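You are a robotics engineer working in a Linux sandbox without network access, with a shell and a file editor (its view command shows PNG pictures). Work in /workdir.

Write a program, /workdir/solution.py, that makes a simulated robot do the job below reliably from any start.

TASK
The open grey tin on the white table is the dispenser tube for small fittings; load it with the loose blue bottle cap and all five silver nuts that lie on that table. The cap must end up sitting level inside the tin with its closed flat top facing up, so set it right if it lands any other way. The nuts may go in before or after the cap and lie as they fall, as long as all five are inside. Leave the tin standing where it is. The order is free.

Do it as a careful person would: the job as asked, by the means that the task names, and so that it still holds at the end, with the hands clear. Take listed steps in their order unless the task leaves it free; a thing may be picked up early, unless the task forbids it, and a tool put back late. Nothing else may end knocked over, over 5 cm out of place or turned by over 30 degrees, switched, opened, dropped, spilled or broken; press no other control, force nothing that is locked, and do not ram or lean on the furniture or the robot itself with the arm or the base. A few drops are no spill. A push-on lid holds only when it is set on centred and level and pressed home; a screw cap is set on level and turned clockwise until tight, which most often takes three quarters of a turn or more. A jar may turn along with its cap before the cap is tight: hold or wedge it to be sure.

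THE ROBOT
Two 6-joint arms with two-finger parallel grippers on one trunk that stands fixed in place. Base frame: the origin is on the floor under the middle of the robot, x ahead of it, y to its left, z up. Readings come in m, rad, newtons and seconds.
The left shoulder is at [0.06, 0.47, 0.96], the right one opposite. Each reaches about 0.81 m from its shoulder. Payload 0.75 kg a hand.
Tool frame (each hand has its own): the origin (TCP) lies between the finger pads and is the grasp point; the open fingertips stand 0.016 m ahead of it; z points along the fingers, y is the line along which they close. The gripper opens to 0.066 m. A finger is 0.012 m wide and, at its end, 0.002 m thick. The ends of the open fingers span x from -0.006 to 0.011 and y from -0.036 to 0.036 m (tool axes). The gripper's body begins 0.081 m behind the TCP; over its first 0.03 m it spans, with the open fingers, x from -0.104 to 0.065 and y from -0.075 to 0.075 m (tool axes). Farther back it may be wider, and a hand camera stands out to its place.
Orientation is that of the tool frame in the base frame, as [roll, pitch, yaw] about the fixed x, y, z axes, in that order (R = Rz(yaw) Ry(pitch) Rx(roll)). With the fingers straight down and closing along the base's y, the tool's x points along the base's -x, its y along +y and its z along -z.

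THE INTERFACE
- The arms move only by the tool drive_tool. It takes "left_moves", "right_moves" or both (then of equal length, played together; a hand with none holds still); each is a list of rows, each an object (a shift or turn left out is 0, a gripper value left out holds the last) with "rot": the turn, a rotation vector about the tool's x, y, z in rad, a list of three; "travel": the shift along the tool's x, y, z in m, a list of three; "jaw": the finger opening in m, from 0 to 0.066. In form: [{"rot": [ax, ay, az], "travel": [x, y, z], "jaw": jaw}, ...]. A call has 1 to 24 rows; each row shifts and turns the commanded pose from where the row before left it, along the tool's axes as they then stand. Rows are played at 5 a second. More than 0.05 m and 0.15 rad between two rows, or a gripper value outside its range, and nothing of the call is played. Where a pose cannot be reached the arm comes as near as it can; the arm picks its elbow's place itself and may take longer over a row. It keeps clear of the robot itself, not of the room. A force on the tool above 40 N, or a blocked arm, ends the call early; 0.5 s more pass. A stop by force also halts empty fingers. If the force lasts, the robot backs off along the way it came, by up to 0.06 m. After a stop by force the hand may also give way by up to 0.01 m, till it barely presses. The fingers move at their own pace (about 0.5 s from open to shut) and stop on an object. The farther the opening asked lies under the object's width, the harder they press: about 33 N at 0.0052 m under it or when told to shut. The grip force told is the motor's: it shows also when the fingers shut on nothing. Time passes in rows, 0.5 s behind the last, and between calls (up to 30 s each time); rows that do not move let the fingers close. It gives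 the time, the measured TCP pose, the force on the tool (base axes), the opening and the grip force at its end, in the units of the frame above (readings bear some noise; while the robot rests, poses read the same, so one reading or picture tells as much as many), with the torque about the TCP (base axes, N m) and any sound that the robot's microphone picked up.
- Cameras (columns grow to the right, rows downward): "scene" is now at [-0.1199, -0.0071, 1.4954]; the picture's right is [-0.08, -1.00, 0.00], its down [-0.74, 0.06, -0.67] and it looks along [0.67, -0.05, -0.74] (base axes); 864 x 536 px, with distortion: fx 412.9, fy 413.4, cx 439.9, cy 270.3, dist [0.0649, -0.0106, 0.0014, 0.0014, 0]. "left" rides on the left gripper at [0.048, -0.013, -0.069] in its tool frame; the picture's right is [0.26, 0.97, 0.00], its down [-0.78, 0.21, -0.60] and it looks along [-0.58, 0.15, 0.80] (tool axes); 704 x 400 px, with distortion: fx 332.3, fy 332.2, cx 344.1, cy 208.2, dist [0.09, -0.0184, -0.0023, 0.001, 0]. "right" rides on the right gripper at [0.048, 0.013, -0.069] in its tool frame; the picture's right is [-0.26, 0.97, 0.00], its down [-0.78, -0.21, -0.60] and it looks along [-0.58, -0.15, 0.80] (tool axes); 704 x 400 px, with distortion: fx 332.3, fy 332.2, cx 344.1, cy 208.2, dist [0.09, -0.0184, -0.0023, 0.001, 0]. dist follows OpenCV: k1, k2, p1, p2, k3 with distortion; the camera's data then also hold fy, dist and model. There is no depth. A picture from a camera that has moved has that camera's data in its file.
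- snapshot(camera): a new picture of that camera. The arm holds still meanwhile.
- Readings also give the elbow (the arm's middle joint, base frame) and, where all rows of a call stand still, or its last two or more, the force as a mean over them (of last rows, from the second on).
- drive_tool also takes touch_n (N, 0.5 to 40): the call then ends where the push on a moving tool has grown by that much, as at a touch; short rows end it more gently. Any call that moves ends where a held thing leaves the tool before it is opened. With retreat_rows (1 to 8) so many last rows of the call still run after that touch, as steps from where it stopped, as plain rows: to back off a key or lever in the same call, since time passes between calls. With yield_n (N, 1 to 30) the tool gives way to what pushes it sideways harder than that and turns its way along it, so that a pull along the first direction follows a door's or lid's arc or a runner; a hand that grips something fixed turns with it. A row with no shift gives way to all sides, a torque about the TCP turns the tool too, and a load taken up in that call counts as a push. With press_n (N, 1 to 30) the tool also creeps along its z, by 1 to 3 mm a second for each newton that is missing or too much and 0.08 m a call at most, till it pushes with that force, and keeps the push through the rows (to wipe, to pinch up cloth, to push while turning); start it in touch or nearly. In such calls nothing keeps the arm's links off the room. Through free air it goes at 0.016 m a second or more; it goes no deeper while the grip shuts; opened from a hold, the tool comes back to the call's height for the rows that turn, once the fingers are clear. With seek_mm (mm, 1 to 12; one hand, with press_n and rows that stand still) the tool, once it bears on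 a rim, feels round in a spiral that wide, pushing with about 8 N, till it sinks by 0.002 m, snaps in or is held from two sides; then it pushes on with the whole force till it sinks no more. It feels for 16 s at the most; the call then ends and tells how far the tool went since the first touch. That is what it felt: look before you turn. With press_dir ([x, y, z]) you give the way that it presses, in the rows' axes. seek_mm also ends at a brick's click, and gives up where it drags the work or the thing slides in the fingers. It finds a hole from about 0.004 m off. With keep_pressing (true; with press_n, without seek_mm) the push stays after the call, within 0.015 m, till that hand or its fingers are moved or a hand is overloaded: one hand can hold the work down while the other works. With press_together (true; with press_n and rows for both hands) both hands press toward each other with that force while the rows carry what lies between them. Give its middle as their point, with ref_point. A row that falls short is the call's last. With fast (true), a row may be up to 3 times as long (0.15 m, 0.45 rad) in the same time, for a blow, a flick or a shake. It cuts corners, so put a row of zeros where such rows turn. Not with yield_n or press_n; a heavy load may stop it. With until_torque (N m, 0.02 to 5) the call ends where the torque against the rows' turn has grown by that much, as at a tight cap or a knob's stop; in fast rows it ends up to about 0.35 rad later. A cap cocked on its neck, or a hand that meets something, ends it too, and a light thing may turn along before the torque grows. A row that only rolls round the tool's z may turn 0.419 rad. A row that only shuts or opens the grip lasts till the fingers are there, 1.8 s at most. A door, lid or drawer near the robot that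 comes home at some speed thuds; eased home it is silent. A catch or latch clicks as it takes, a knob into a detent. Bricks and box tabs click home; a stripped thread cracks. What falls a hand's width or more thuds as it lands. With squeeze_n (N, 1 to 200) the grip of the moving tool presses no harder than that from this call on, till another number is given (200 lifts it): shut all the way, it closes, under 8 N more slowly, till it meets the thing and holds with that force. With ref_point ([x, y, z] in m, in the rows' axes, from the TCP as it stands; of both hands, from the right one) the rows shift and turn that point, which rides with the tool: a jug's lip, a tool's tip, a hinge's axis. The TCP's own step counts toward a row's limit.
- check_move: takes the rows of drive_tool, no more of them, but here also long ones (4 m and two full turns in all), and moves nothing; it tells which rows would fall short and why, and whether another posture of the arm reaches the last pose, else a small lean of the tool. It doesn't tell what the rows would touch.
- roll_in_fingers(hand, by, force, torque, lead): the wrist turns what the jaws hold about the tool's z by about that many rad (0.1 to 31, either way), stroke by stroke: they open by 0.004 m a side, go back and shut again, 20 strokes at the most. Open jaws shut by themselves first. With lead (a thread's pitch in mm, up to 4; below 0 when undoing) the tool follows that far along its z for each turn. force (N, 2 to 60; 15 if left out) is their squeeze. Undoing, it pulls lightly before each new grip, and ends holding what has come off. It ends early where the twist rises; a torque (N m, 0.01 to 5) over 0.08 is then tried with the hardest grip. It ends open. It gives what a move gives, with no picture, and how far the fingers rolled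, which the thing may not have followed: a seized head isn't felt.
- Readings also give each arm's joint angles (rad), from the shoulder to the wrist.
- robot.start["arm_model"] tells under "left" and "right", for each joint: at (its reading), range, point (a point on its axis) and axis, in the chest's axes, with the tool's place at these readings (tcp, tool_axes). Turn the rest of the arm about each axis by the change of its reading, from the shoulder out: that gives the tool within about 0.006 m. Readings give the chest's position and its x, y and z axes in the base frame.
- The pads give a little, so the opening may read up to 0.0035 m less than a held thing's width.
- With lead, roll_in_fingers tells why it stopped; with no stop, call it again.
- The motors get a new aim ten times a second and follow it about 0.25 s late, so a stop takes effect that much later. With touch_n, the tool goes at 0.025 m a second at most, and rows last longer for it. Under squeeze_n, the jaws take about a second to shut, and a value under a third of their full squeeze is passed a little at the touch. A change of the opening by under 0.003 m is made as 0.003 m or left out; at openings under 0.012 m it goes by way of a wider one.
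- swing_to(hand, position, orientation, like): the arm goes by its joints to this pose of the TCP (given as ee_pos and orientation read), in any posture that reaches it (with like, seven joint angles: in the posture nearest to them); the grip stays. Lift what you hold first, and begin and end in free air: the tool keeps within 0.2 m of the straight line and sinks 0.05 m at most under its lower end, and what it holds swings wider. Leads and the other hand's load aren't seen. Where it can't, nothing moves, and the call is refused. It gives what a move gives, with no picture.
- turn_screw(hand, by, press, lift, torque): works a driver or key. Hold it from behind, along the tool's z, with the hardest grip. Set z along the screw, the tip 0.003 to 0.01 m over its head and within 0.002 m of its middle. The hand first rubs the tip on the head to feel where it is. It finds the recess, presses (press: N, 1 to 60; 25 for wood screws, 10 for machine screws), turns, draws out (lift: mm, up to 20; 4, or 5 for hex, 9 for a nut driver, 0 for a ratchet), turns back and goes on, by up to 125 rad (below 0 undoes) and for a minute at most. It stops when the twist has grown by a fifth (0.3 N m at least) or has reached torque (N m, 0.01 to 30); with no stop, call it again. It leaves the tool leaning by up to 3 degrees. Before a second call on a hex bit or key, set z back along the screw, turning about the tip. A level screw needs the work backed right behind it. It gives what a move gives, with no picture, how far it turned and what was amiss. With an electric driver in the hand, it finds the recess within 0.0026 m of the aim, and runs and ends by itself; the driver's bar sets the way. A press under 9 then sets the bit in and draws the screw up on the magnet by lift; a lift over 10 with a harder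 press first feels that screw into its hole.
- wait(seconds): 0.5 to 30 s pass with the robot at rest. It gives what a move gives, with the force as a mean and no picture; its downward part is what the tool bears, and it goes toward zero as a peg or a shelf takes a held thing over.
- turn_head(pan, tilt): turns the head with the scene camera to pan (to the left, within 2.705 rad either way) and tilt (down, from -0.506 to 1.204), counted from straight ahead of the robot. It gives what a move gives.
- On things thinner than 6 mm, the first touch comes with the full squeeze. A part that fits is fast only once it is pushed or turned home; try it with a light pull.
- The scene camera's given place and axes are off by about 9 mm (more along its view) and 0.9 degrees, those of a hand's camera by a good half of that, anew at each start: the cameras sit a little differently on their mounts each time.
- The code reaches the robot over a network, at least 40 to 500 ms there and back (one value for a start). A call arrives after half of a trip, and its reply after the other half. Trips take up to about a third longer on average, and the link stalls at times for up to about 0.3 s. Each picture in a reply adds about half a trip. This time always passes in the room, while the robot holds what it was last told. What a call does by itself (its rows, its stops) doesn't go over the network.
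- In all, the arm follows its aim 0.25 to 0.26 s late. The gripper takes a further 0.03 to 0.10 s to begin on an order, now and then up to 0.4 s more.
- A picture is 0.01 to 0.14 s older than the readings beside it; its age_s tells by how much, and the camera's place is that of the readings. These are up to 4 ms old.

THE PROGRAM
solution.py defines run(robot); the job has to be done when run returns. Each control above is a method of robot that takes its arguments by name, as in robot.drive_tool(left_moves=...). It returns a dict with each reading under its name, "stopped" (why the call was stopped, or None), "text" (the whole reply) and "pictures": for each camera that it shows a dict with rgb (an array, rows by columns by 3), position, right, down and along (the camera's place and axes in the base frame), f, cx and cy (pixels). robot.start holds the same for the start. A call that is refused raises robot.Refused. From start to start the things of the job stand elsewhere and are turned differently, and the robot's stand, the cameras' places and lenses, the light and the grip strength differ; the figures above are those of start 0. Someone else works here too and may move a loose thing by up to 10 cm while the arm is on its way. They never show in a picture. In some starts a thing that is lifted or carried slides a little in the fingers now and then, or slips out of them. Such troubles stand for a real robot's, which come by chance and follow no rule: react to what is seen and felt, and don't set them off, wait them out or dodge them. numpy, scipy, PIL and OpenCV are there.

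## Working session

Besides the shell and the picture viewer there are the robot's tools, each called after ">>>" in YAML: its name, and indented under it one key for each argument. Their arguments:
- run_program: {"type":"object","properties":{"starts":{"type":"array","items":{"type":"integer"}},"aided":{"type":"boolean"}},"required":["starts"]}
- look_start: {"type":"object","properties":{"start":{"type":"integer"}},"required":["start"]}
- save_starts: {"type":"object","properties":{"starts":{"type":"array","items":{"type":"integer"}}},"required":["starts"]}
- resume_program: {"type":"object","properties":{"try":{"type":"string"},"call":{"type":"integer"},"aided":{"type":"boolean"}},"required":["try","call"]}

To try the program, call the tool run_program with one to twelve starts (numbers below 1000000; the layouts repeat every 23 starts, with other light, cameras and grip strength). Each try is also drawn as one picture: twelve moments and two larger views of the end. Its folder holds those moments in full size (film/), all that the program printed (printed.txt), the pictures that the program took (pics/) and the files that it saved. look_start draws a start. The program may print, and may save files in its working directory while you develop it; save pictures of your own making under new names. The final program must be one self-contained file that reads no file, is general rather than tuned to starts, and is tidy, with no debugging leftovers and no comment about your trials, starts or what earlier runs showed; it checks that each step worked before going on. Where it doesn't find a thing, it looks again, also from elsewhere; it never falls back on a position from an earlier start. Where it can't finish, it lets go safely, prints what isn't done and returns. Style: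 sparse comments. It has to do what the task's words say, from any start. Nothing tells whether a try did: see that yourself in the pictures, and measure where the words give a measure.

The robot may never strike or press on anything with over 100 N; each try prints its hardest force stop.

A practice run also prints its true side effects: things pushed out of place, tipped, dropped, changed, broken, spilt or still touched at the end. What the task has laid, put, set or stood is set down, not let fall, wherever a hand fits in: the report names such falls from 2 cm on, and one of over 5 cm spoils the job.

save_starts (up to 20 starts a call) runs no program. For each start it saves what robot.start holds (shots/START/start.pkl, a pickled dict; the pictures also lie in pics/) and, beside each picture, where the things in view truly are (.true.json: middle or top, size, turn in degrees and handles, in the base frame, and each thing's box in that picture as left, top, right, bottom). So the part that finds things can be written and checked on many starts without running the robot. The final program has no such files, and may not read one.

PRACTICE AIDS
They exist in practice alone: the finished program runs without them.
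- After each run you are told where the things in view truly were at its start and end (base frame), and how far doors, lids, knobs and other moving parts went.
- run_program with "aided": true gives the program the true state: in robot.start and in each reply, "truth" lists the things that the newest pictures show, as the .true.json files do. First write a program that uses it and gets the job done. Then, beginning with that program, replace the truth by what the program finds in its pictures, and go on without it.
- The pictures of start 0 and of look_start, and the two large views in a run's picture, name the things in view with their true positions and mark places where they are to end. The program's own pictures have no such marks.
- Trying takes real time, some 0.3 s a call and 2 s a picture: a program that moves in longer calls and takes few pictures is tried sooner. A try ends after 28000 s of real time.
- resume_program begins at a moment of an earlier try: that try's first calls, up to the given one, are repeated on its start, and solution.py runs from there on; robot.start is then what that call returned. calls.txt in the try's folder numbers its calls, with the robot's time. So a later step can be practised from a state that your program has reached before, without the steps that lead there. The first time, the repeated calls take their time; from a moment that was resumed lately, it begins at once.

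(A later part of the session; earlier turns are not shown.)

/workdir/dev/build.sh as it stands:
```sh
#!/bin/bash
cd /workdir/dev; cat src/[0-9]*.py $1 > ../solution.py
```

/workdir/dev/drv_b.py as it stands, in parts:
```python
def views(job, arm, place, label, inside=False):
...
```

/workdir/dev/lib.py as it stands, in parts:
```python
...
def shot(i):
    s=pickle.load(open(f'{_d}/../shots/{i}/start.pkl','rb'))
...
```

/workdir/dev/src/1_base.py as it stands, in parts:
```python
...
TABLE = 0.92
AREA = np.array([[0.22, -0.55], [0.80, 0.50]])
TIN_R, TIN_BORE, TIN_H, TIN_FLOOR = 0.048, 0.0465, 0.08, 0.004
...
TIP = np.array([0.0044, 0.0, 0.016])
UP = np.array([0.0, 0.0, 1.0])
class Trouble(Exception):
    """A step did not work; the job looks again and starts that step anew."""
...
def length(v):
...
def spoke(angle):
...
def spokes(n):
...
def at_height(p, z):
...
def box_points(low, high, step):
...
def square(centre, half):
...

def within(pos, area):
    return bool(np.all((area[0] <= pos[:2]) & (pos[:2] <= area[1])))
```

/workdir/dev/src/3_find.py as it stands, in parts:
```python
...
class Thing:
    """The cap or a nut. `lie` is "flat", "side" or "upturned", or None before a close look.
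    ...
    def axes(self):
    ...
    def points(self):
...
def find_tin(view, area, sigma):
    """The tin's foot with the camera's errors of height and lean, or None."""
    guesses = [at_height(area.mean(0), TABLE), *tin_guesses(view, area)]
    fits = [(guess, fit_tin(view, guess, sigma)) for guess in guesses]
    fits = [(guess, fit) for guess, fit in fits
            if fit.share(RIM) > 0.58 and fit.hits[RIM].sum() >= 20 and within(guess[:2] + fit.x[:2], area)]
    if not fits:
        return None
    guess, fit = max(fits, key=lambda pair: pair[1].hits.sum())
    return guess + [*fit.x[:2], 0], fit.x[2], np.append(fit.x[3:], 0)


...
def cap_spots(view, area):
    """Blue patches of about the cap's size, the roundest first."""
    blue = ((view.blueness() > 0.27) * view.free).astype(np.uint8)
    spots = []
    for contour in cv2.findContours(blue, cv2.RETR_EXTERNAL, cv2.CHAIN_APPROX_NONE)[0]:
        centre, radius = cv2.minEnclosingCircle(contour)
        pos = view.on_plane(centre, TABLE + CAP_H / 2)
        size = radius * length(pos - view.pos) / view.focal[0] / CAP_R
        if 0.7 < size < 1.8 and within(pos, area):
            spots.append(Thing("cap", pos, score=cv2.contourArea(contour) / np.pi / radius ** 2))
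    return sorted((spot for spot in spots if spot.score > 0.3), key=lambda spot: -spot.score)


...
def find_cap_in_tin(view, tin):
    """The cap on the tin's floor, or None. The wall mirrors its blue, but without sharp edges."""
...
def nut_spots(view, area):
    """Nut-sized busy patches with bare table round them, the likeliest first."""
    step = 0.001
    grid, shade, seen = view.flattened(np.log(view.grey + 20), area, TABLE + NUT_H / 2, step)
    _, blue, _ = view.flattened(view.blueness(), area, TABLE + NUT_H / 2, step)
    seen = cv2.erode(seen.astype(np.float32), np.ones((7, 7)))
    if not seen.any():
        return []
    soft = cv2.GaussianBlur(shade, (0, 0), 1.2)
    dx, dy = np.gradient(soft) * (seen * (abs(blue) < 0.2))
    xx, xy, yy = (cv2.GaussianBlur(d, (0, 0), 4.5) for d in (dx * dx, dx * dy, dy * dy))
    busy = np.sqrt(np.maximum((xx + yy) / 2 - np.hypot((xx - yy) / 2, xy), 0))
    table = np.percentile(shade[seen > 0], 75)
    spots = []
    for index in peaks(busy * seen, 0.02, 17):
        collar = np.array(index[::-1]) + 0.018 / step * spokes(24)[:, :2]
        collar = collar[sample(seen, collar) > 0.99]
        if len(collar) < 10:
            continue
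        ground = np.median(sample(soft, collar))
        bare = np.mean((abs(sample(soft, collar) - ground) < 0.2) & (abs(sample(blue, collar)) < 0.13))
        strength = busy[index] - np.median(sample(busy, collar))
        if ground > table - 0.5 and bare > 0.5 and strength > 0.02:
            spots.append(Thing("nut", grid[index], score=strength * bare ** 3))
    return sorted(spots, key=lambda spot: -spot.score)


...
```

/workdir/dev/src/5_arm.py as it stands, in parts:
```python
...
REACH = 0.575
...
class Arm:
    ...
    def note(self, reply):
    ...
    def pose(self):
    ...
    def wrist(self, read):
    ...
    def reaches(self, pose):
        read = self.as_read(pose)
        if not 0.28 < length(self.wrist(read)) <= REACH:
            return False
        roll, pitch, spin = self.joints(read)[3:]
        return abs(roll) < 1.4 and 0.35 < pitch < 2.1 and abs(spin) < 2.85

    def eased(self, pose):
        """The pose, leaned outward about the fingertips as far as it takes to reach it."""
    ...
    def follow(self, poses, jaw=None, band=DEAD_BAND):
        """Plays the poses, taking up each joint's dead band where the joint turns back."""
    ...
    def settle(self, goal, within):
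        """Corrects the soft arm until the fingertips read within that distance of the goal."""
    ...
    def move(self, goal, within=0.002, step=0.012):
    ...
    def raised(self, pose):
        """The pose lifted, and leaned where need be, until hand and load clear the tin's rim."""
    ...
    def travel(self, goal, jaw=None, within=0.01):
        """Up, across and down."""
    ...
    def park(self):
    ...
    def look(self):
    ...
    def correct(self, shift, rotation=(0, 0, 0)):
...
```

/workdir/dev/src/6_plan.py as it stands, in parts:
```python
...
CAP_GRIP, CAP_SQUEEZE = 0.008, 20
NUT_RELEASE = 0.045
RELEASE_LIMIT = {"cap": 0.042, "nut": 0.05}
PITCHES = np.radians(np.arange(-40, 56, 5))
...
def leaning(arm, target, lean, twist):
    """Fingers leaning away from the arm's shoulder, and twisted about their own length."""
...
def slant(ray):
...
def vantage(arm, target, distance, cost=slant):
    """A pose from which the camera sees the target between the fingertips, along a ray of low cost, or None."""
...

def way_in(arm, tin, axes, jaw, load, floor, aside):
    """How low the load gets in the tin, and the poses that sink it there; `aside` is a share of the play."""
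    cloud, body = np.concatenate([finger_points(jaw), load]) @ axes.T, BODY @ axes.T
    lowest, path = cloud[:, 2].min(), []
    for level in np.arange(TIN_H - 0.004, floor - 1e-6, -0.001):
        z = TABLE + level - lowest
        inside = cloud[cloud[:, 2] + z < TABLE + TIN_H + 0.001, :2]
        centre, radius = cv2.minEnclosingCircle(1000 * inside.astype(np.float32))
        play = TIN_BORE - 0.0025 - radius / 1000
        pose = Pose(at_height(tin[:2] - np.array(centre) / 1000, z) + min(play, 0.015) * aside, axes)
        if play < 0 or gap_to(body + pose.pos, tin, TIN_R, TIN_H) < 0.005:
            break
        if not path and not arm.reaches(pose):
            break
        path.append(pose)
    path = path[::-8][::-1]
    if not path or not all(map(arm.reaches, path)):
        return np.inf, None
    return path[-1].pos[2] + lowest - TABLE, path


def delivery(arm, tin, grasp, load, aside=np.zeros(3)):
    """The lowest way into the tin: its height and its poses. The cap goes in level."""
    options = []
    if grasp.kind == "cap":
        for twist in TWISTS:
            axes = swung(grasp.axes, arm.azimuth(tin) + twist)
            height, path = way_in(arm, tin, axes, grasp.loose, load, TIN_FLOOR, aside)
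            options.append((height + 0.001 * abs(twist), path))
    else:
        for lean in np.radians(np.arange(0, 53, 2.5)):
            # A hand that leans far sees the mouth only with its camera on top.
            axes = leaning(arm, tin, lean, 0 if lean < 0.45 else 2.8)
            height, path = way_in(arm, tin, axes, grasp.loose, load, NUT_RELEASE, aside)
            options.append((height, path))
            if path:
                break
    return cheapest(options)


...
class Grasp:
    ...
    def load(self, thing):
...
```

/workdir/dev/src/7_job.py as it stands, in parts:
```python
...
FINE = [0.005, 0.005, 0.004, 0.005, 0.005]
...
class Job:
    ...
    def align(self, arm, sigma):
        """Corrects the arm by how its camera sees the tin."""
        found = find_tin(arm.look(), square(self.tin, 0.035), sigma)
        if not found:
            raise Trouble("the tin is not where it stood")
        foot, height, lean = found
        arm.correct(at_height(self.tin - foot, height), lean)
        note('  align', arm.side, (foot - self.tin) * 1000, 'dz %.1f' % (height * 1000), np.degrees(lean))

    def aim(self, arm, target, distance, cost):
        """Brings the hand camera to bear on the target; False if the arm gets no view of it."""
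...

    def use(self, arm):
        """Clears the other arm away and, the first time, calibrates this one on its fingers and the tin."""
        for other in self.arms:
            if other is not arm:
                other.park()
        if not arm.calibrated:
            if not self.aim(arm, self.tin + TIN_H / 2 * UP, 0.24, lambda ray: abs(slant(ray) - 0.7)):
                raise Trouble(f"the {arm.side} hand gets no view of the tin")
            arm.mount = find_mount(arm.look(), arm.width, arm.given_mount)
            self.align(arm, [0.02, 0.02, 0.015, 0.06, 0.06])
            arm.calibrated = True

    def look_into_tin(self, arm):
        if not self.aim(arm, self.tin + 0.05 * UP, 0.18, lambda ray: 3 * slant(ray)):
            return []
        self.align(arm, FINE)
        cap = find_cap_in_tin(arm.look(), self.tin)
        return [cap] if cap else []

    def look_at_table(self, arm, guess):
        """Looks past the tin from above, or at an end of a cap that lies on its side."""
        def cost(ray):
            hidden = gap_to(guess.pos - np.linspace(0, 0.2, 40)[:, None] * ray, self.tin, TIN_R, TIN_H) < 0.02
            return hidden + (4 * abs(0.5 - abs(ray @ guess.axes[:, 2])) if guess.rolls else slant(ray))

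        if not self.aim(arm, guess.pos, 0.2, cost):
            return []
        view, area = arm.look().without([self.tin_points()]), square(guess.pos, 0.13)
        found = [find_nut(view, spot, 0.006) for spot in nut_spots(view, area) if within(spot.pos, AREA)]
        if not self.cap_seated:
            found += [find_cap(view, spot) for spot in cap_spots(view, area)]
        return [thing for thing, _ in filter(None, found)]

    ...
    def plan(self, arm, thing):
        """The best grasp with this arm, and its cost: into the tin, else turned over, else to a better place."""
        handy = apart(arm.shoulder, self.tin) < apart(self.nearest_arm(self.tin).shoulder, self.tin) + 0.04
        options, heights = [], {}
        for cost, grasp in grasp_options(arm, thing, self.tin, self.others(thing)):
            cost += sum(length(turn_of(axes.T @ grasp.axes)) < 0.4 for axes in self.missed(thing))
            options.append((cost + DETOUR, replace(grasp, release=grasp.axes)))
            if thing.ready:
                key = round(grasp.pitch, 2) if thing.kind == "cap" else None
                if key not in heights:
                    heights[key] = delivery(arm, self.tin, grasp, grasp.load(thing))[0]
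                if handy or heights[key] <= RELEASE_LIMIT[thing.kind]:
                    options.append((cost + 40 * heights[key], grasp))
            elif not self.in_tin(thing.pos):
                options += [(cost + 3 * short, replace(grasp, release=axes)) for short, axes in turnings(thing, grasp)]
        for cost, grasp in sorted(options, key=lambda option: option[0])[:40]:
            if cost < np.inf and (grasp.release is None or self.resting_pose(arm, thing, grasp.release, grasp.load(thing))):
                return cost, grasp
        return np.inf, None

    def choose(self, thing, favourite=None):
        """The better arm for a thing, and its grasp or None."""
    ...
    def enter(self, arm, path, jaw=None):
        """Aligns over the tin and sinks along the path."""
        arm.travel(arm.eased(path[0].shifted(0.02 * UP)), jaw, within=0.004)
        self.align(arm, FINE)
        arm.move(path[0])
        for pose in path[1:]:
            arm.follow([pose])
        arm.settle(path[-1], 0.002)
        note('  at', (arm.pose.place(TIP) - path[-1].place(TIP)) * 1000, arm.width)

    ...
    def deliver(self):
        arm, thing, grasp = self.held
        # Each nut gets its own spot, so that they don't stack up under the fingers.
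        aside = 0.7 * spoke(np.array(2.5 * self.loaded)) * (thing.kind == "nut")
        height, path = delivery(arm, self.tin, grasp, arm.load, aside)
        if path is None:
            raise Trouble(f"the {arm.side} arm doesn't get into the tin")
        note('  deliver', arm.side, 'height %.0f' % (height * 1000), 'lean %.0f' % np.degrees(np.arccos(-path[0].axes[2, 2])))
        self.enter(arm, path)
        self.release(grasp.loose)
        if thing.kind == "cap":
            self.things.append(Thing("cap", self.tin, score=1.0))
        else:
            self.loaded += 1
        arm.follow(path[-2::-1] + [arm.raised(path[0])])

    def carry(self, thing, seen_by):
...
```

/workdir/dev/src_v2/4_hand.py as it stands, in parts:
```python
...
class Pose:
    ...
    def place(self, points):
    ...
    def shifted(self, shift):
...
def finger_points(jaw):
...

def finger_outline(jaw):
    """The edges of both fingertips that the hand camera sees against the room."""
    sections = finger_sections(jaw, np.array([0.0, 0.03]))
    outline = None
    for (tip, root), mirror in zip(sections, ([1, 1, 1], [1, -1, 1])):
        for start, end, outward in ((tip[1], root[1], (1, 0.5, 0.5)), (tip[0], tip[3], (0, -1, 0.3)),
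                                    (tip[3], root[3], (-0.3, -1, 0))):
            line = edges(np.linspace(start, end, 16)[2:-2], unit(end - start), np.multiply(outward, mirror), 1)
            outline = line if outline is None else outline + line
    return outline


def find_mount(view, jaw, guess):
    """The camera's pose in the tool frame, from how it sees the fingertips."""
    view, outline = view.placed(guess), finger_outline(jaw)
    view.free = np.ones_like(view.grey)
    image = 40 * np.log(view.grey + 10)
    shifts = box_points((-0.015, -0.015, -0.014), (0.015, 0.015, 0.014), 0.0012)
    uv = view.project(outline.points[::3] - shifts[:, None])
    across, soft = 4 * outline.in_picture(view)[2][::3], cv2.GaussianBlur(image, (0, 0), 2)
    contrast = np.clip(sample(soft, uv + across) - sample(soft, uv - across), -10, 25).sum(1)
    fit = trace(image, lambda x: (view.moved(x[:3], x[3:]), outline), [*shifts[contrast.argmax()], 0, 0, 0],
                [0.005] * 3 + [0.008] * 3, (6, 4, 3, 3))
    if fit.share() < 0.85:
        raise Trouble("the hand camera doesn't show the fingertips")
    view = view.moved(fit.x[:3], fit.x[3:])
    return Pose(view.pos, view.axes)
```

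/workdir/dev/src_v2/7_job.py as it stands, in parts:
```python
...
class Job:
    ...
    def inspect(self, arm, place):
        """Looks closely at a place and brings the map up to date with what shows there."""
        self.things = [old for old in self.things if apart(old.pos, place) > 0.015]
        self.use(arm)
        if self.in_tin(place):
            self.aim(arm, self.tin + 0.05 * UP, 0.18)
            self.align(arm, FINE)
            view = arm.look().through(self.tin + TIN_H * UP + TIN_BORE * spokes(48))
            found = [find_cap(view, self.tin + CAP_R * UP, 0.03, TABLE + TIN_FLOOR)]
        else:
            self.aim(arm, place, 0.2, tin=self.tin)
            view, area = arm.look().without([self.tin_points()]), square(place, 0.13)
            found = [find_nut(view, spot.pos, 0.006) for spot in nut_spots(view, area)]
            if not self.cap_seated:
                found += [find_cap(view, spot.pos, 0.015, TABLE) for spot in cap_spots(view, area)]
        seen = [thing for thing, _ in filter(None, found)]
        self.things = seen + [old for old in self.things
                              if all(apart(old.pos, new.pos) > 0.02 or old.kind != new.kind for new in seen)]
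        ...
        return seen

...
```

View /workdir/dev/z.png

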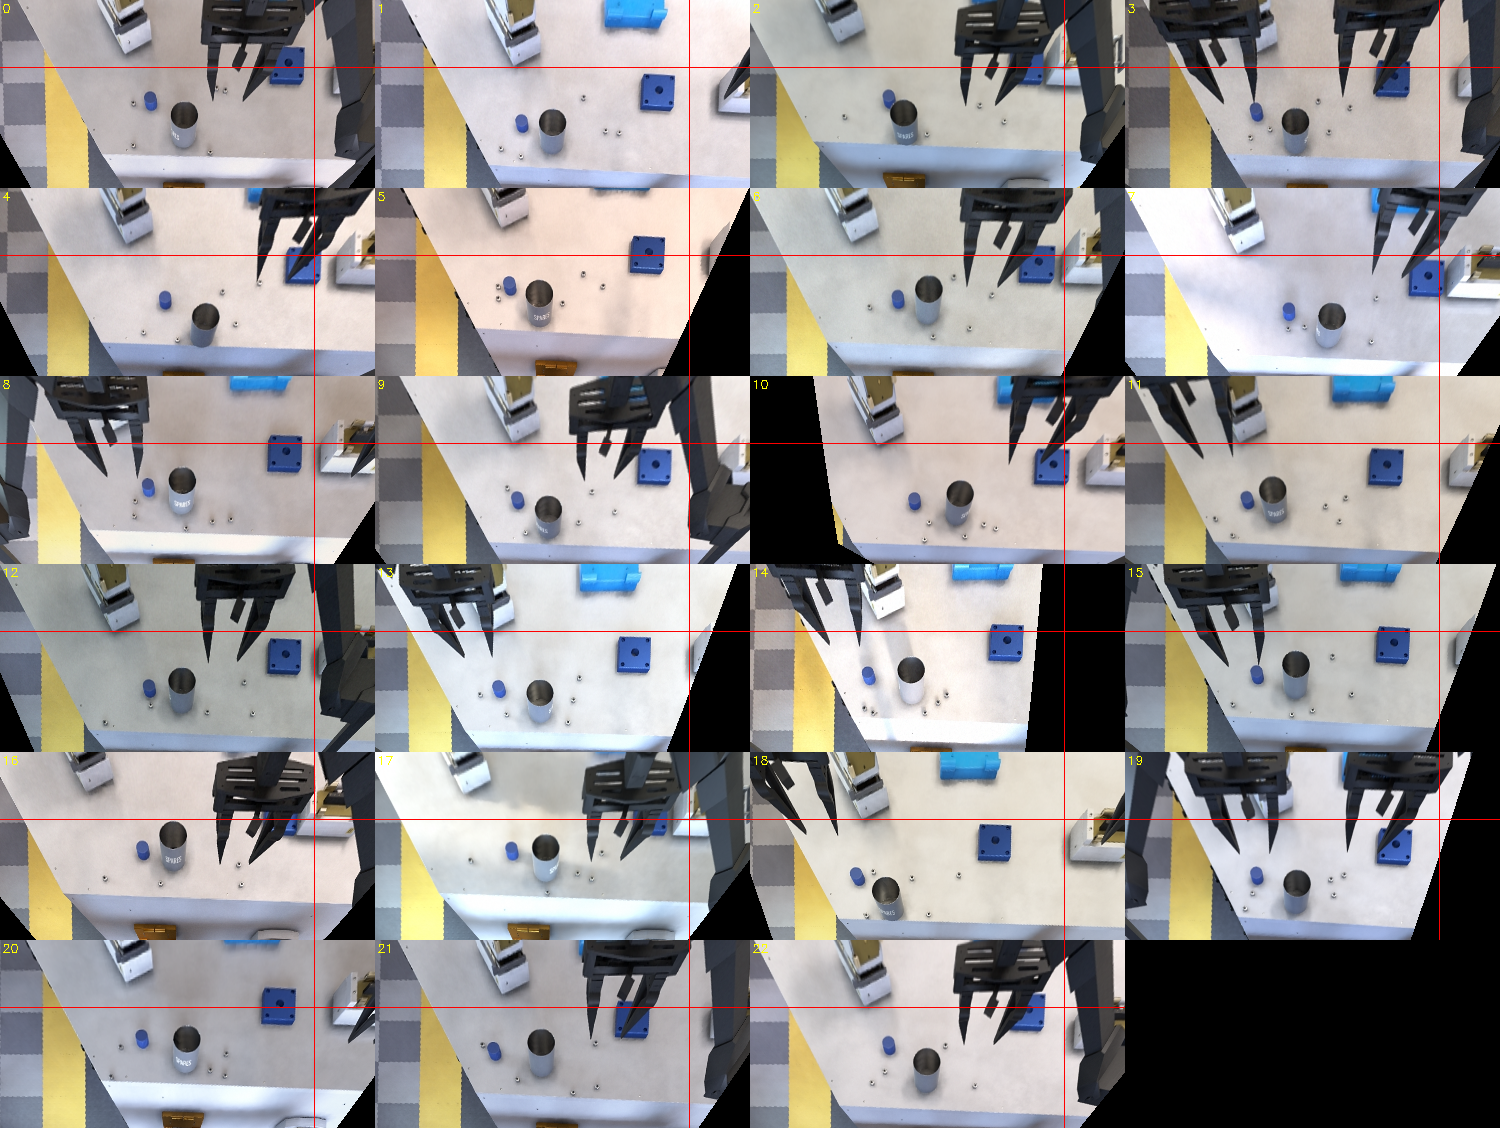

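```bash
cd /workdir/dev; cat > ed.py <<'EOF'
def edit(p, *pairs):
    p='/workdir/dev/src/'+p
    s=open(p).read()
    for a,b in pairs:
        assert s.count(a)==1,(p,a,s.count(a))
        s=s.replace(a,b)
    open(p,'w').write(s)
EOF
python - <<'EOF'
from ed import edit
edit('1_base.py',('AREA = np.array([[0.22, -0.55], [0.80, 0.50]])','AREA = np.array([[0.22, -0.52], [0.78, 0.50]])'),
 ('''def within(pos, area):''','''def in_bounds(points):
    """Whether the points keep out of the back and the right end of the table, where its fixtures stand."""
    x, y = points[..., 0], points[..., 1]
    return bool(np.all((x + 0.3 * y < 0.72) & ((y > -0.53) | (x < 0.42))))


def within(pos, area):'''))
edit('3_find.py',("if 0.7 < size < 1.8 and within(pos, area):","if 0.7 < size < 1.8 and within(pos, area) and in_bounds(pos):"),
 ("        if len(collar) < 10:\n","        if len(collar) < 10 or not in_bounds(grid[index]):\n"))
edit('4_hand.py',('''def finger_outline(''','''HAND_CORNERS = np.vstack([box_points((-0.104, -0.075, -0.111), (0.065, 0.075, -0.081), 1), TIP])


def finger_outline('''))
edit('5_arm.py',("if not 0.28 < length(self.wrist(read)) <= REACH:","if not (0.28 < length(self.wrist(read)) <= REACH and in_bounds(pose.place(HAND_CORNERS))):"))
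edit('6_plan.py',('''NUT_RELEASE = 0.045
RELEASE_LIMIT = {"cap": 0.042, "nut": 0.05}''','''RELEASE_HEIGHTS = {"cap": (TIN_FLOOR, 0.042), "nut": (0.052, 0.058)}
WALL_GAP = {"cap": 0.0025, "nut": 0.006}'''),
 ('def way_in(arm, tin, axes, jaw, load, floor, aside):','def way_in(arm, tin, axes, grasp, load, aside):'),
 ('finger_points(jaw), load]) @ axes.T','finger_points(grasp.loose), load]) @ axes.T'),
 ('TIN_H - 0.004, floor - 1e-6, -0.001)','TIN_H - 0.004, RELEASE_HEIGHTS[grasp.kind][0] - 1e-6, -0.001)'),
 ('play = TIN_BORE - 0.0025 - radius','play = TIN_BORE - WALL_GAP[grasp.kind] - radius'),
 ('way_in(arm, tin, axes, grasp.loose, load, TIN_FLOOR, aside)','way_in(arm, tin, axes, grasp, load, aside)'),
 ('''            axes = leaning(arm, tin, lean, 0 if lean < 0.45 else 2.8)
            height, path = way_in(arm, tin, axes, grasp.loose, load, NUT_RELEASE, aside)
            options.append((height, path))
            if path:
                break
''','''            for twist in (0,) if lean < 0.45 else (2.75, -2.75, 2.6):
                height, path = way_in(arm, tin, leaning(arm, tin, lean, twist), grasp, load, aside)
                if path:
                    return height, path
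'''))
edit('7_job.py',('heights[key] <= RELEASE_LIMIT[thing.kind]','heights[key] <= RELEASE_HEIGHTS[thing.kind][1]'),
 ('''        """Clears the other arm away and, the first time, calibrates this one on its fingers and the tin."""
        for other in self.arms:
            if other is not arm:
                other.park()
        if not arm.calibrated:
            if not self.aim(arm, self.tin + TIN_H / 2 * UP, 0.24, lambda ray: abs(slant(ray) - 0.7)):
                raise Trouble(f"the {arm.side} hand gets no view of the tin")
            arm.mount = find_mount(arm.look(), arm.width, arm.given_mount)
            self.align(arm, [0.02, 0.02, 0.015, 0.06, 0.06])
            arm.calibrated = True
''','''        for other in self.arms:
            if other is not arm:
                other.park()
        if not arm.calibrated:
            self.calibrate(arm)
'''),
 ('''    def use(self, arm):
''','''    def calibrate(self, arm):
        """Finds the camera's mount from the fingertips and the arm's errors from the tin, trying several views."""
        for aside in (np.zeros(3), *0.035 * spokes(6)):
            if self.aim(arm, self.tin + TIN_H / 2 * UP + aside, 0.24, lambda ray: abs(slant(ray) - 0.7)):
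                mount = find_mount(arm.look(), arm.width, arm.given_mount)
                note('  mount', arm.side, mount and (mount.pos - arm.given_mount.pos) * 1000)
                arm.mount = mount or arm.mount
                if mount and self.align(arm, [0.02, 0.02, 0.015, 0.06, 0.06]):
                    arm.calibrated = True
                    return
        raise Trouble(f"the {arm.side} hand camera doesn't show both the fingertips and the tin")

    def use(self, arm):
'''),
 ('''        """Corrects the arm by how its camera sees the tin."""
        found = find_tin(arm.look(), square(self.tin, 0.035), sigma)
        if not found:
            raise Trouble("the tin is not where it stood")
        foot, height, lean = found
        arm.correct(at_height(self.tin - foot, height), lean)
        note('  align', arm.side, (foot - self.tin) * 1000, 'dz %.1f' % (height * 1000), np.degrees(lean))
''','''        """Corrects the arm by how its camera sees the tin; False if it doesn't."""
        found = find_tin(arm.look(), square(self.tin, 0.035), sigma)
        if found:
            foot, height, lean = found
            arm.correct(at_height(self.tin - foot, height), lean)
            note('  align', arm.side, (foot - self.tin) * 1000, 'dz %.1f' % (height * 1000), np.degrees(lean))
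        else:
            note('  ALIGN FAILED')
        return bool(found)
'''),
 ('''        if not self.aim(arm, self.tin + 0.05 * UP, 0.18, lambda ray: 3 * slant(ray)):
            return []
        self.align(arm, FINE)
        cap = find_cap_in_tin(arm.look(), self.tin)
        return [cap] if cap else []
''','''        for aside in (np.zeros(3), *0.025 * spokes(3)):
            if self.aim(arm, self.tin + 0.05 * UP + aside, 0.18, lambda ray: 3 * slant(ray)) and self.align(arm, FINE):
                cap = find_cap_in_tin(arm.look(), self.tin)
                if cap:
                    return [cap]
        return []
'''),
 ('''        """Aligns over the tin and sinks along the path."""
        arm.travel(arm.eased(path[0].shifted(0.02 * UP)), jaw, within=0.004)
        self.align(arm, FINE)
        arm.move(path[0])
''','''        """Aligns over the tin, from higher up if the first view fails, and sinks along the path."""
        for rise in (0.02, 0.04, 0.07):
            arm.travel(arm.eased(path[0].shifted(rise * UP)), jaw, within=0.004)
            if self.align(arm, FINE):
                break
        else:
            raise Trouble("the tin is not where it stood")
        arm.move(path[0])
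'''),
 ('arm.settle(path[-1], 0.002)','arm.settle(path[-1], 0.0025)'),
 ('''        arm.follow(path[-2::-1] + [arm.raised(path[0])])
''','''        for pose in path[-2::-1] + [arm.raised(path[0])]:
            arm.follow([pose])
'''),
 ('for spot in nut_spots(view, area) if within(spot.pos, AREA)]','for spot in nut_spots(view, area)]'))
edit('4_hand.py',('''from how it sees the fingertips."""''','''from how it sees the fingertips, or None."""'''),
 ('''        raise Trouble("the hand camera doesn't show the fingertips")''','''        return None'''))
EOF
cat > p1.py <<'EOF'
from lib import *
import time
class R: pass
for i in range(23):
    s,T=shot(i); r=R(); r.start=s; job=Job(r)
    job.tin=at_height([t for t in T if t['name']=='spares tin'][0]['centre'],TABLE)
    job.things=[Thing(t['name'],np.array(t['centre']),'flat',np.radians(t['yaw'])) for t in T if t['name'] in('nut','cap')]
    job.bare=list(job.tin+box_points((0,-0.22,0),(0.16,0.22,0),0.02))
    out=[]; t0=time.time()
    for t in job.things:
        arm,g=job.choose(t)
        if g is None: out.append(t.kind+' NONE'); continue
        if g.release is not None: out.append(f'{t.kind[0]}{arm.side[0]}:relay'); continue
        hs=[delivery(arm,job.tin,g,g.load(t),0.7*spoke(np.array(2.5*k))*(t.kind=='nut')) for k in range(5 if t.kind=='nut' else 1)]
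        out.append(f"{t.kind[0]}{arm.side[0]}:h{max(h for h,_ in hs)*1000:.0f}/{np.degrees(slant(hs[0][1][0].axes[:,2])):.0f}"+('' if vantage(arm,t.pos,0.2) else ' NOVIEW'))
    print(i,*out,'%.0fs'%(time.time()-t0))
EOF
python p1.py
```

```text
0 cl:h37/30 nl:h52/28 nr:h52/15 nr:h52/15 nl:h52/28 nr:h52/15 1s
1 cl:h32/20 nl:h52/20 nr:h52/15 nr:h52/15 nl:h52/20 nr:h52/15 1s
2 cl:h30/15 nr:h52/38 nr:h52/38 nr:h52/38 nl:h52/10 nr:h52/38 1s
3 cl:h30/15 nl:h52/15 nr:h52/23 nr:h52/23 nl:h52/15 nr:h52/23 1s
4 cr:h40/35 nl:h54/40 nr:h52/0 nr:h52/0 nl:h53/40 nr:h52/0 1s
5 cl:h32/20 nl:h52/20 nr:h52/33 nr:h52/33 nl:h52/20 nr:h52/33 1s
6 cl:h37/30 nr:h52/28 nr:h52/28 nr:h52/28 nl:h52/30 nr:h52/28 1s
7 cr:h37/30 nl:h54/40 nr:h52/0 nr:h52/0 nl:h52/40 nr:h52/0 1s
8 cl:h40/35 nl:h52/33 nr:h52/23 nr:h52/23 nl:h52/33 nr:h52/23 1s
9 cl:h30/15 nl:h52/12 nr:h52/12 nr:h52/12 nl:h52/12 nr:h52/12 1s
10 cr:h40/35 nr:h52/0 nr:h52/0 nr:h52/0 nr:h52/0 nr:h52/0 1s
11 cl:h30/0 nl:h52/2 nr:h57/43 nr:h57/43 nl:h52/2 nr:h57/43 2s
12 cl:h37/30 nl:h52/28 nr:h52/15 nr:h52/15 nl:h52/28 nr:h52/15 1s
13 cl:h29/10 nl:h52/8 nr:h52/23 nr:h52/23 nl:h52/8 nr:h52/23 1s
14 cl:h32/20 nl:h52/18 nr:h52/35 nr:h52/35 nl:h52/18 nr:h52/35 1s
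15 cl:h37/30 nl:h52/28 nr:h52/33 nr:h52/33 nl:h52/28 nr:h52/33 1s
16 cl:h44/40 nl:h53/40 nr:h54/40 nr:h57/40 nl:h54/40 nr:h57/40 1s
17 cl:h37/30 nr:h52/35 nr:h52/35 nr:h52/35 nl:h52/30 nr:h52/35 1s
18 cl:h27/0 nl:h52/0 nr:h54/40 nl:h52/0 nl:h52/0 nr:h54/40 2s
19 cl:h29/10 nl:h52/10 nr:h52/18 nr:h52/18 nl:h52/10 nr:h52/18 1s
20 cl:relay nl:h54/40 nr:h52/23 nr:h52/23 nl:h54/40 nr:h52/23 1s
21 cl:h33/25 nl:h52/23 nr:h52/35 nr:h52/35 nl:h52/23 nr:h52/35 1s
22 cl:h32/20 nl:h52/20 nr:h52/18 nr:h52/18 nl:h52/20 nr:h52/18 1s
```

```bash
cd /workdir/dev; ./build.sh drv_log.py; cat > rep.py <<'EOF'
import sys,glob,re
for d in sorted(glob.glob('/workdir/runs/%s_start*'%sys.argv[1])):
    try: L=open(d+'/log.txt').read().replace('array','').split('\n')
    except Exception: continue
    n=lambda k: sum(k in l for l in L)
    print(d[14:],'picks',n(' pick '),'inspects',n('inspect'),'surveys',n('survey'),'setdown',n('set down'),'unsettled',n('unsettled'),'mounts',n('mount'),[re.sub(r'np.float32|\s+',' ',l)[:40] for l in L if 'in tin' in l])
    for l in L:
        if any(k in l for k in('TROUBLE','FAILED','stopped','sound','None','side','upturned')) and not l.startswith('inspect'): print('     ',l[:200])
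EOF
```

```text
(no output)
```

>>> run_program:
  starts: [123,132,133,134,135,136,137,131]
  aided: true

```text
start 123: the program ran to its end; ended at 211 s after 169 calls; force stops 0; side effects: none; picture: runs/013_start123/film.png
truly, at the start (base frame, m): cap middle [0.49, 0.1, 0.933], turned -90.0 degrees; nut middle [0.446, 0.154, 0.924], turned 58.0 degrees; spares tin middle [0.443, -0.028, 0.96], turned -88.0 degrees; nut middle [0.362, -0.149, 0.924], turned -145.0 degrees; nut middle [0.337, -0.045, 0.924], turned 63.0 degrees; nut middle [0.387, 0.159, 0.924], turned -46.0 degrees; nut middle [0.37, -0.222, 0.924], turned 84.0 degrees
truly, at the end (base frame, m): cap middle [0.447, -0.042, 0.937], turned -105.0 degrees; nut middle [0.46, -0.05, 0.954], turned -141.0 degrees; spares tin middle [0.437, -0.025, 0.96], turned -91.0 degrees; nut middle [0.434, -0.007, 0.928], turned 105.0 degrees; nut middle [0.41, 0.0, 0.932], turned -157.0 degrees; nut middle [0.449, -0.038, 0.954], turned 99.0 degrees; square adapter plate middle [0.623, -0.437, 0.929], turned -92.0 degrees; front dock contact block middle [0.61, -0.691, 0.984], slid to -0.0 (shut 0.0, open 0.003); front dock lock pin middle [0.592, -0.781, 0.985], slid to 0.0 (shut 0.0, open 0.026)
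truly, parts that move: front dock contact block slides from 0 (shut) to 3 (open) mm: -0 at the start, -0 to -0 on the way, -0 at the end; corner dock lock pin slides from 0 (shut) to 26 (open) mm: 0 at the start, 0 to 0 on the way, 0 at the end; corner dock contact block slides from 0 (shut) to 3 (open) mm: 2 at the start, 2 to 2 on the way, 2 at the end; front dock lock pin slides from 0 (shut) to 26 (open) mm: 0 at the start, 0 to 0 on the way, 0 at the end
The cap sits top up in the tin, and all the nuts are in.

start 132: the program ran to its end; ended at 232 s after 194 calls; force stops 0; side effects: none; picture: runs/013_start132/film.png
truly, at the start (base frame, m): cap middle [0.54, 0.147, 0.933], turned -90.0 degrees; nut middle [0.385, 0.009, 0.924], turned -161.0 degrees; spares tin middle [0.478, 0.015, 0.96], turned -35.0 degrees; nut middle [0.539, -0.204, 0.924], turned 124.0 degrees; nut middle [0.438, -0.165, 0.924], turned 81.0 degrees; nut middle [0.513, 0.313, 0.924], turned -20.0 degrees; nut middle [0.459, -0.109, 0.924], turned -103.0 degrees
truly, at the end (base frame, m): cap middle [0.478, -0.014, 0.937], turned -112.0 degrees; nut middle [0.488, -0.019, 0.954], turned -17.0 degrees; spares tin middle [0.47, 0.004, 0.96], turned -43.0 degrees; nut middle [0.493, 0.022, 0.932], turned -25.0 degrees; nut middle [0.471, -0.005, 0.958], turned -126.0 degrees; front dock contact block middle [0.66, -0.591, 0.984], slid to -0.0 (shut 0.0, open 0.003); front dock lock pin middle [0.642, -0.681, 0.985], slid to 0.0 (shut 0.0, open 0.026)
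truly, parts that move: front dock contact block slides from 0 (shut) to 3 (open) mm: -0 at the start, -0 to -0 on the way, -0 at the end; front dock lock pin slides from 0 (shut) to 26 (open) mm: 0 at the start, 0 to 0 on the way, 0 at the end; corner dock lock pin slides from 0 (shut) to 26 (open) mm: 0 at the start, 0 to 0 on the way, 0 at the end; corner dock contact block slides from 0 (shut) to 3 (open) mm: 2 at the start, 2 to 2 on the way, 2 at the end
The cap sits top up in the tin, and all the nuts are in.

start 133: the program ran to its end; ended at 199 s after 154 calls; force stops 0; side effects: none; picture: runs/013_start133/film.png
truly, at the start (base frame, m): cap middle [0.44, 0.258, 0.933], turned -90.0 degrees; tin top [0.321, 0.129, 0.924], turned -101.0 degrees; nut middle [0.467, 0.199, 0.924], turned 86.0 degrees; spares tin middle [0.321, 0.129, 0.96], turned -101.0 degrees; nut middle [0.296, -0.016, 0.924], turned 36.0 degrees; nut middle [0.441, 0.048, 0.924], turned -127.0 degrees; nut middle [0.294, 0.228, 0.924], turned 175.0 degrees; nut middle [0.451, -0.138, 0.924], turned 128.0 degrees; front dock contact block middle [0.56, -0.69, 0.984], slid to -0.0 (shut 0.0, open 0.003); square adapter plate middle [0.573, -0.279, 0.929], turned -92.0 degrees; front dock lock pin middle [0.542, -0.78, 0.985], slid to 0.0 (shut 0.0, open 0.026)
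truly, at the end (base frame, m): cap middle [0.318, 0.123, 0.937], turned -119.0 degrees; tin top [0.322, 0.126, 0.924], turned -104.0 degrees; nut middle [0.327, 0.121, 0.954], turned 62.0 degrees; spares tin middle [0.322, 0.126, 0.96], turned -104.0 degrees; nut middle [0.317, 0.115, 0.959], turned 73.0 degrees; nut middle [0.323, 0.138, 0.954], turned -116.0 degrees; nut middle [0.31, 0.128, 0.959], turned -161.0 degrees; nut middle [0.331, 0.154, 0.932], turned 80.0 degrees; front dock contact block middle [0.56, -0.69, 0.984], slid to -0.0 (shut 0.0, open 0.003); square adapter plate middle [0.573, -0.279, 0.929], turned -92.0 degrees; front dock lock pin middle [0.542, -0.78, 0.985], slid to 0.0 (shut 0.0, open 0.026)
truly, parts that move: front dock contact block slides from 0 (shut) to 3 (open) mm: -0 at the start, -0 to -0 on the way, -0 at the end; front dock lock pin slides from 0 (shut) to 26 (open) mm: 0 at the start, 0 to 0 on the way, 0 at the end; corner dock lock pin slides from 0 (shut) to 26 (open) mm: 0 at the start, 0 to 0 on the way, 0 at the end; corner dock contact block slides from 0 (shut) to 3 (open) mm: 2 at the start, 2 to 2 on the way, 2 at the end
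The cap sits top up in the tin, and all the nuts are in.

start 134: the program ran to its end; ended at 209 s after 184 calls; force stops 0; side effects: none; picture: runs/013_start134/film.png
truly, at the start (base frame, m): cap middle [0.44, 0.167, 0.933], turned -90.0 degrees; tin top [0.35, 0.013, 0.924], turned 33.0 degrees; nut middle [0.317, 0.213, 0.924], turned 5.0 degrees; spares tin middle [0.35, 0.013, 0.96], turned 33.0 degrees; nut middle [0.46, -0.175, 0.924], turned 115.0 degrees; nut middle [0.379, -0.136, 0.924], turned 115.0 degrees; nut middle [0.379, 0.185, 0.924], turned -138.0 degrees; nut middle [0.441, -0.123, 0.924], turned 3.0 degrees
truly, at the end (base frame, m): cap middle [0.358, 0.006, 0.937], turned -108.0 degrees; tin top [0.35, 0.014, 0.924], turned 32.0 degrees; nut middle [0.341, 0.015, 0.954], turned -3.0 degrees; spares tin middle [0.35, 0.014, 0.96], turned 32.0 degrees; nut middle [0.344, 0.017, 0.962], turned 107.0 degrees; nut middle [0.36, -0.006, 0.954], turned -120.0 degrees; nut middle [0.361, 0.023, 0.958], turned -157.0 degrees; square adapter plate middle [0.573, -0.37, 0.929], turned -92.0 degrees
truly, parts that move: front dock contact block slides from 0 (shut) to 3 (open) mm: -0 at the start, -0 to -0 on the way, -0 at the end; corner dock lock pin slides from 0 (shut) to 26 (open) mm: 0 at the start, 0 to 0 on the way, 0 at the end; corner dock contact block slides from 0 (shut) to 3 (open) mm: 2 at the start, 2 to 2 on the way, 2 at the end
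The cap sits top up in the tin, and all the nuts are in.

start 135: the program ran to its end; ended at 379 s after 330 calls; force stops 0; side effects: none; picture: runs/013_start135/film.png
truly, at the start (base frame, m): cap middle [0.54, 0.125, 0.933], turned -90.0 degrees; nut middle [0.518, 0.211, 0.924], turned 177.0 degrees; spares tin middle [0.465, -0.044, 0.96], turned -104.0 degrees; nut middle [0.489, -0.206, 0.924], turned -72.0 degrees; nut middle [0.402, -0.201, 0.924], turned 162.0 degrees; nut middle [0.399, 0.249, 0.924], turned 22.0 degrees; nut middle [0.424, -0.142, 0.924], turned -162.0 degrees
truly, at the end (base frame, m): cap middle [0.466, 0.134, 0.933], turned -89.0 degrees; nut middle [0.485, -0.055, 0.928], turned -121.0 degrees; spares tin middle [0.454, -0.038, 0.96], turned -105.0 degrees; nut middle [0.47, -0.032, 0.928], turned -74.0 degrees; nut middle [0.468, -0.013, 0.928], turned 71.0 degrees; nut middle [0.484, -0.028, 0.932], turned 101.0 degrees; square adapter plate middle [0.673, -0.413, 0.929], turned -92.0 degrees
truly, parts that move: corner dock lock pin slides from 0 (shut) to 26 (open) mm: 0 at the start, 0 to 0 on the way, 0 at the end; corner dock contact block slides from 0 (shut) to 3 (open) mm: 2 at the start, 2 to 2 on the way, 2 at the end
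Not done: the cap was not seen sitting top up in the tin.

start 136: the program ran to its end; ended at 222 s after 177 calls; force stops 0; side effects: none; picture: runs/013_start136/film.png
truly, at the start (base frame, m): cap middle [0.49, 0.215, 0.933], turned -90.0 degrees; nut middle [0.388, 0.126, 0.924], turned 157.0 degrees; spares tin middle [0.45, 0.03, 0.96], turned 66.0 degrees; nut middle [0.534, -0.181, 0.924], turned 109.0 degrees; nut middle [0.337, -0.094, 0.924], turned 57.0 degrees; nut middle [0.524, 0.265, 0.924], turned -55.0 degrees; nut middle [0.361, -0.188, 0.924], turned -166.0 degrees; square adapter plate middle [0.623, -0.322, 0.929], turned -92.0 degrees; front dock contact block middle [0.61, -0.74, 0.984], slid to -0.0 (shut 0.0, open 0.003)
truly, at the end (base frame, m): cap middle [0.459, 0.007, 0.937], turned -115.0 degrees; tin top [0.446, 0.023, 0.924], turned 60.0 degrees; nut middle [0.452, 0.038, 0.928], turned -111.0 degrees; spares tin middle [0.446, 0.023, 0.96], turned 60.0 degrees; nut middle [0.475, 0.034, 0.936], turned -26.0 degrees; nut middle [0.465, 0.009, 0.954], turned 8.0 degrees; nut middle [0.472, 0.037, 0.928], turned 116.0 degrees; square adapter plate middle [0.623, -0.322, 0.929], turned -92.0 degrees
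truly, parts that move: front dock contact block slides from 0 (shut) to 3 (open) mm: -0 at the start, -0 to -0 on the way, -0 at the end; corner dock lock pin slides from 0 (shut) to 26 (open) mm: 0 at the start, 0 to 0 on the way, 0 at the end; corner dock contact block slides from 0 (shut) to 3 (open) mm: 2 at the start, 2 to 2 on the way, 2 at the end
The cap sits top up in the tin, and all the nuts are in.

start 137: the program ran to its end; ended at 230 s after 180 calls; force stops 0; side effects: none; picture: runs/013_start137/film.png
truly, at the start (base frame, m): cap middle [0.511, 0.14, 0.933], turned -90.0 degrees; nut middle [0.374, 0.209, 0.924], turned 141.0 degrees; spares tin middle [0.384, -0.007, 0.96], turned 61.0 degrees; nut middle [0.581, -0.15, 0.924], turned -103.0 degrees; nut middle [0.519, -0.081, 0.924], turned -104.0 degrees; nut middle [0.418, 0.158, 0.924], turned -109.0 degrees; nut middle [0.362, -0.199, 0.924], turned 143.0 degrees; front dock contact block middle [0.56, -0.69, 0.984], slid to -0.0 (shut 0.0, open 0.003); square adapter plate middle [0.643, -0.397, 0.929], turned -92.0 degrees; front dock lock pin middle [0.542, -0.78, 0.985], slid to 0.0 (shut 0.0, open 0.026)
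truly, at the end (base frame, m): cap middle [0.393, -0.019, 0.937], turned -110.0 degrees; tin top [0.383, -0.006, 0.924], turned 60.0 degrees; nut middle [0.388, -0.013, 0.958], turned 50.0 degrees; spares tin middle [0.383, -0.006, 0.96], turned 60.0 degrees; nut middle [0.391, 0.013, 0.943], turned -61.0 degrees; nut middle [0.382, -0.008, 0.958], turned -130.0 degrees; front dock contact block middle [0.56, -0.69, 0.984], slid to -0.0 (shut 0.0, open 0.003); square adapter plate middle [0.643, -0.397, 0.929], turned -92.0 degrees; front dock lock pin middle [0.542, -0.78, 0.985], slid to 0.0 (shut 0.0, open 0.026)
truly, parts that move: front dock contact block slides from 0 (shut) to 3 (open) mm: -0 at the start, -0 to -0 on the way, -0 at the end; front dock lock pin slides from 0 (shut) to 26 (open) mm: 0 at the start, 0 to 0 on the way, 0 at the end; corner dock lock pin slides from 0 (shut) to 26 (open) mm: 0 at the start, 0 to 0 on the way, 0 at the end; corner dock contact block slides from 0 (shut) to 3 (open) mm: 2 at the start, 2 to 2 on the way, 2 at the end
Trying again: the nut is not where it lay.
The cap sits top up in the tin, and all the nuts are in.

start 131: the program ran to its end; ended at 561 s after 355 calls; force stops 0; side effects: none; picture: runs/013_start131/film.png
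truly, at the start (base frame, m): cap middle [0.54, 0.121, 0.933], turned -90.0 degrees; nut middle [0.42, 0.055, 0.924], turned -161.0 degrees; spares tin middle [0.518, 0.003, 0.96], turned -90.0 degrees; nut middle [0.651, -0.214, 0.924], turned -11.0 degrees; nut middle [0.492, -0.254, 0.924], turned -158.0 degrees; nut middle [0.441, 0.274, 0.924], turned 118.0 degrees; nut middle [0.414, -0.264, 0.924], turned 83.0 degrees
truly, at the end (base frame, m): cap middle [0.51, -0.027, 0.937], turned -111.0 degrees; nut middle [0.521, -0.036, 0.954], turned -38.0 degrees; spares tin middle [0.506, -0.012, 0.96], turned -106.0 degrees; front dock contact block middle [0.66, -0.591, 0.984], slid to -0.0 (shut 0.0, open 0.003); front dock lock pin middle [0.642, -0.681, 0.985], slid to 0.0 (shut 0.0, open 0.026)
truly, parts that move: front dock contact block slides from 0 (shut) to 3 (open) mm: -0 at the start, -0 to -0 on the way, -0 at the end; front dock lock pin slides from 0 (shut) to 26 (open) mm: 0 at the start, 0 to 0 on the way, 0 at the end; corner dock lock pin slides from 0 (shut) to 26 (open) mm: 0 at the start, 0 to 0 on the way, 0 at the end
Trying again: the right arm stopped: stopped in row 15 (right hand): the held thing left the tool; the commanded pose is now the measured one.
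Trying again: the nut is not where it lay.
Trying again: the right arm stopped: stopped in row 1 (right hand): the held thing left the tool; the commanded pose is now the measured one.
Trying again: the nut is not where it lay.
Trying again: the nut is not where it lay.
Unsure: 1 of the nuts slipped over the tin and did not turn up outside it.
```

```bash
cd /workdir/dev; python rep.py 013
```

```text
013_start123 picks 6 inspects 8 surveys 2 setdown 0 unsettled 0 mounts 3 [' in tin flat 0.74 [ (-0.05022955)]']
        mount right None
013_start131 picks 10 inspects 59 surveys 11 setdown 0 unsettled 1 mounts 3 [' in tin flat 0.77 [ (-0.049710512)]']
        mount right None
         [call 113] stopped: stopped in row 15 (right hand): the held thing left the tool; the commanded pose is now the measured one
      TROUBLE the right arm stopped: stopped in row 15 (right hand): the held thing left the tool; the commanded pose is now the measured one
      TROUBLE the nut is not where it lay
         [call 201] stopped: stopped in row 1 (right hand): the held thing left the tool; the commanded pose is now the measured one
      TROUBLE the right arm stopped: stopped in row 1 (right hand): the held thing left the tool; the commanded pose is now the measured one
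      TROUBLE the nut is not where it lay
      TROUBLE the nut is not where it lay
013_start132 picks 6 inspects 9 surveys 2 setdown 0 unsettled 2 mounts 2 [' in tin flat 0.59 [ (0.025233746)]']
013_start133 picks 6 inspects 7 surveys 2 setdown 0 unsettled 0 mounts 2 [' in tin flat 0.83 [ (-0.048564672)]']
013_start134 picks 6 inspects 7 surveys 2 setdown 0 unsettled 1 mounts 2 [' in tin flat 0.80 [ (-0.04670739)]']
013_start135 picks 19 inspects 19 surveys 2 setdown 14 unsettled 3 mounts 2 []
013_start136 picks 6 inspects 7 surveys 2 setdown 0 unsettled 1 mounts 2 [' in tin flat 0.76 [ (-0.034245253)]']
013_start137 picks 7 inspects 8 surveys 3 setdown 0 unsettled 0 mounts 2 [' in tin flat 0.78 [ (-0.044205666)]']
      TROUBLE the nut is not where it lay
```

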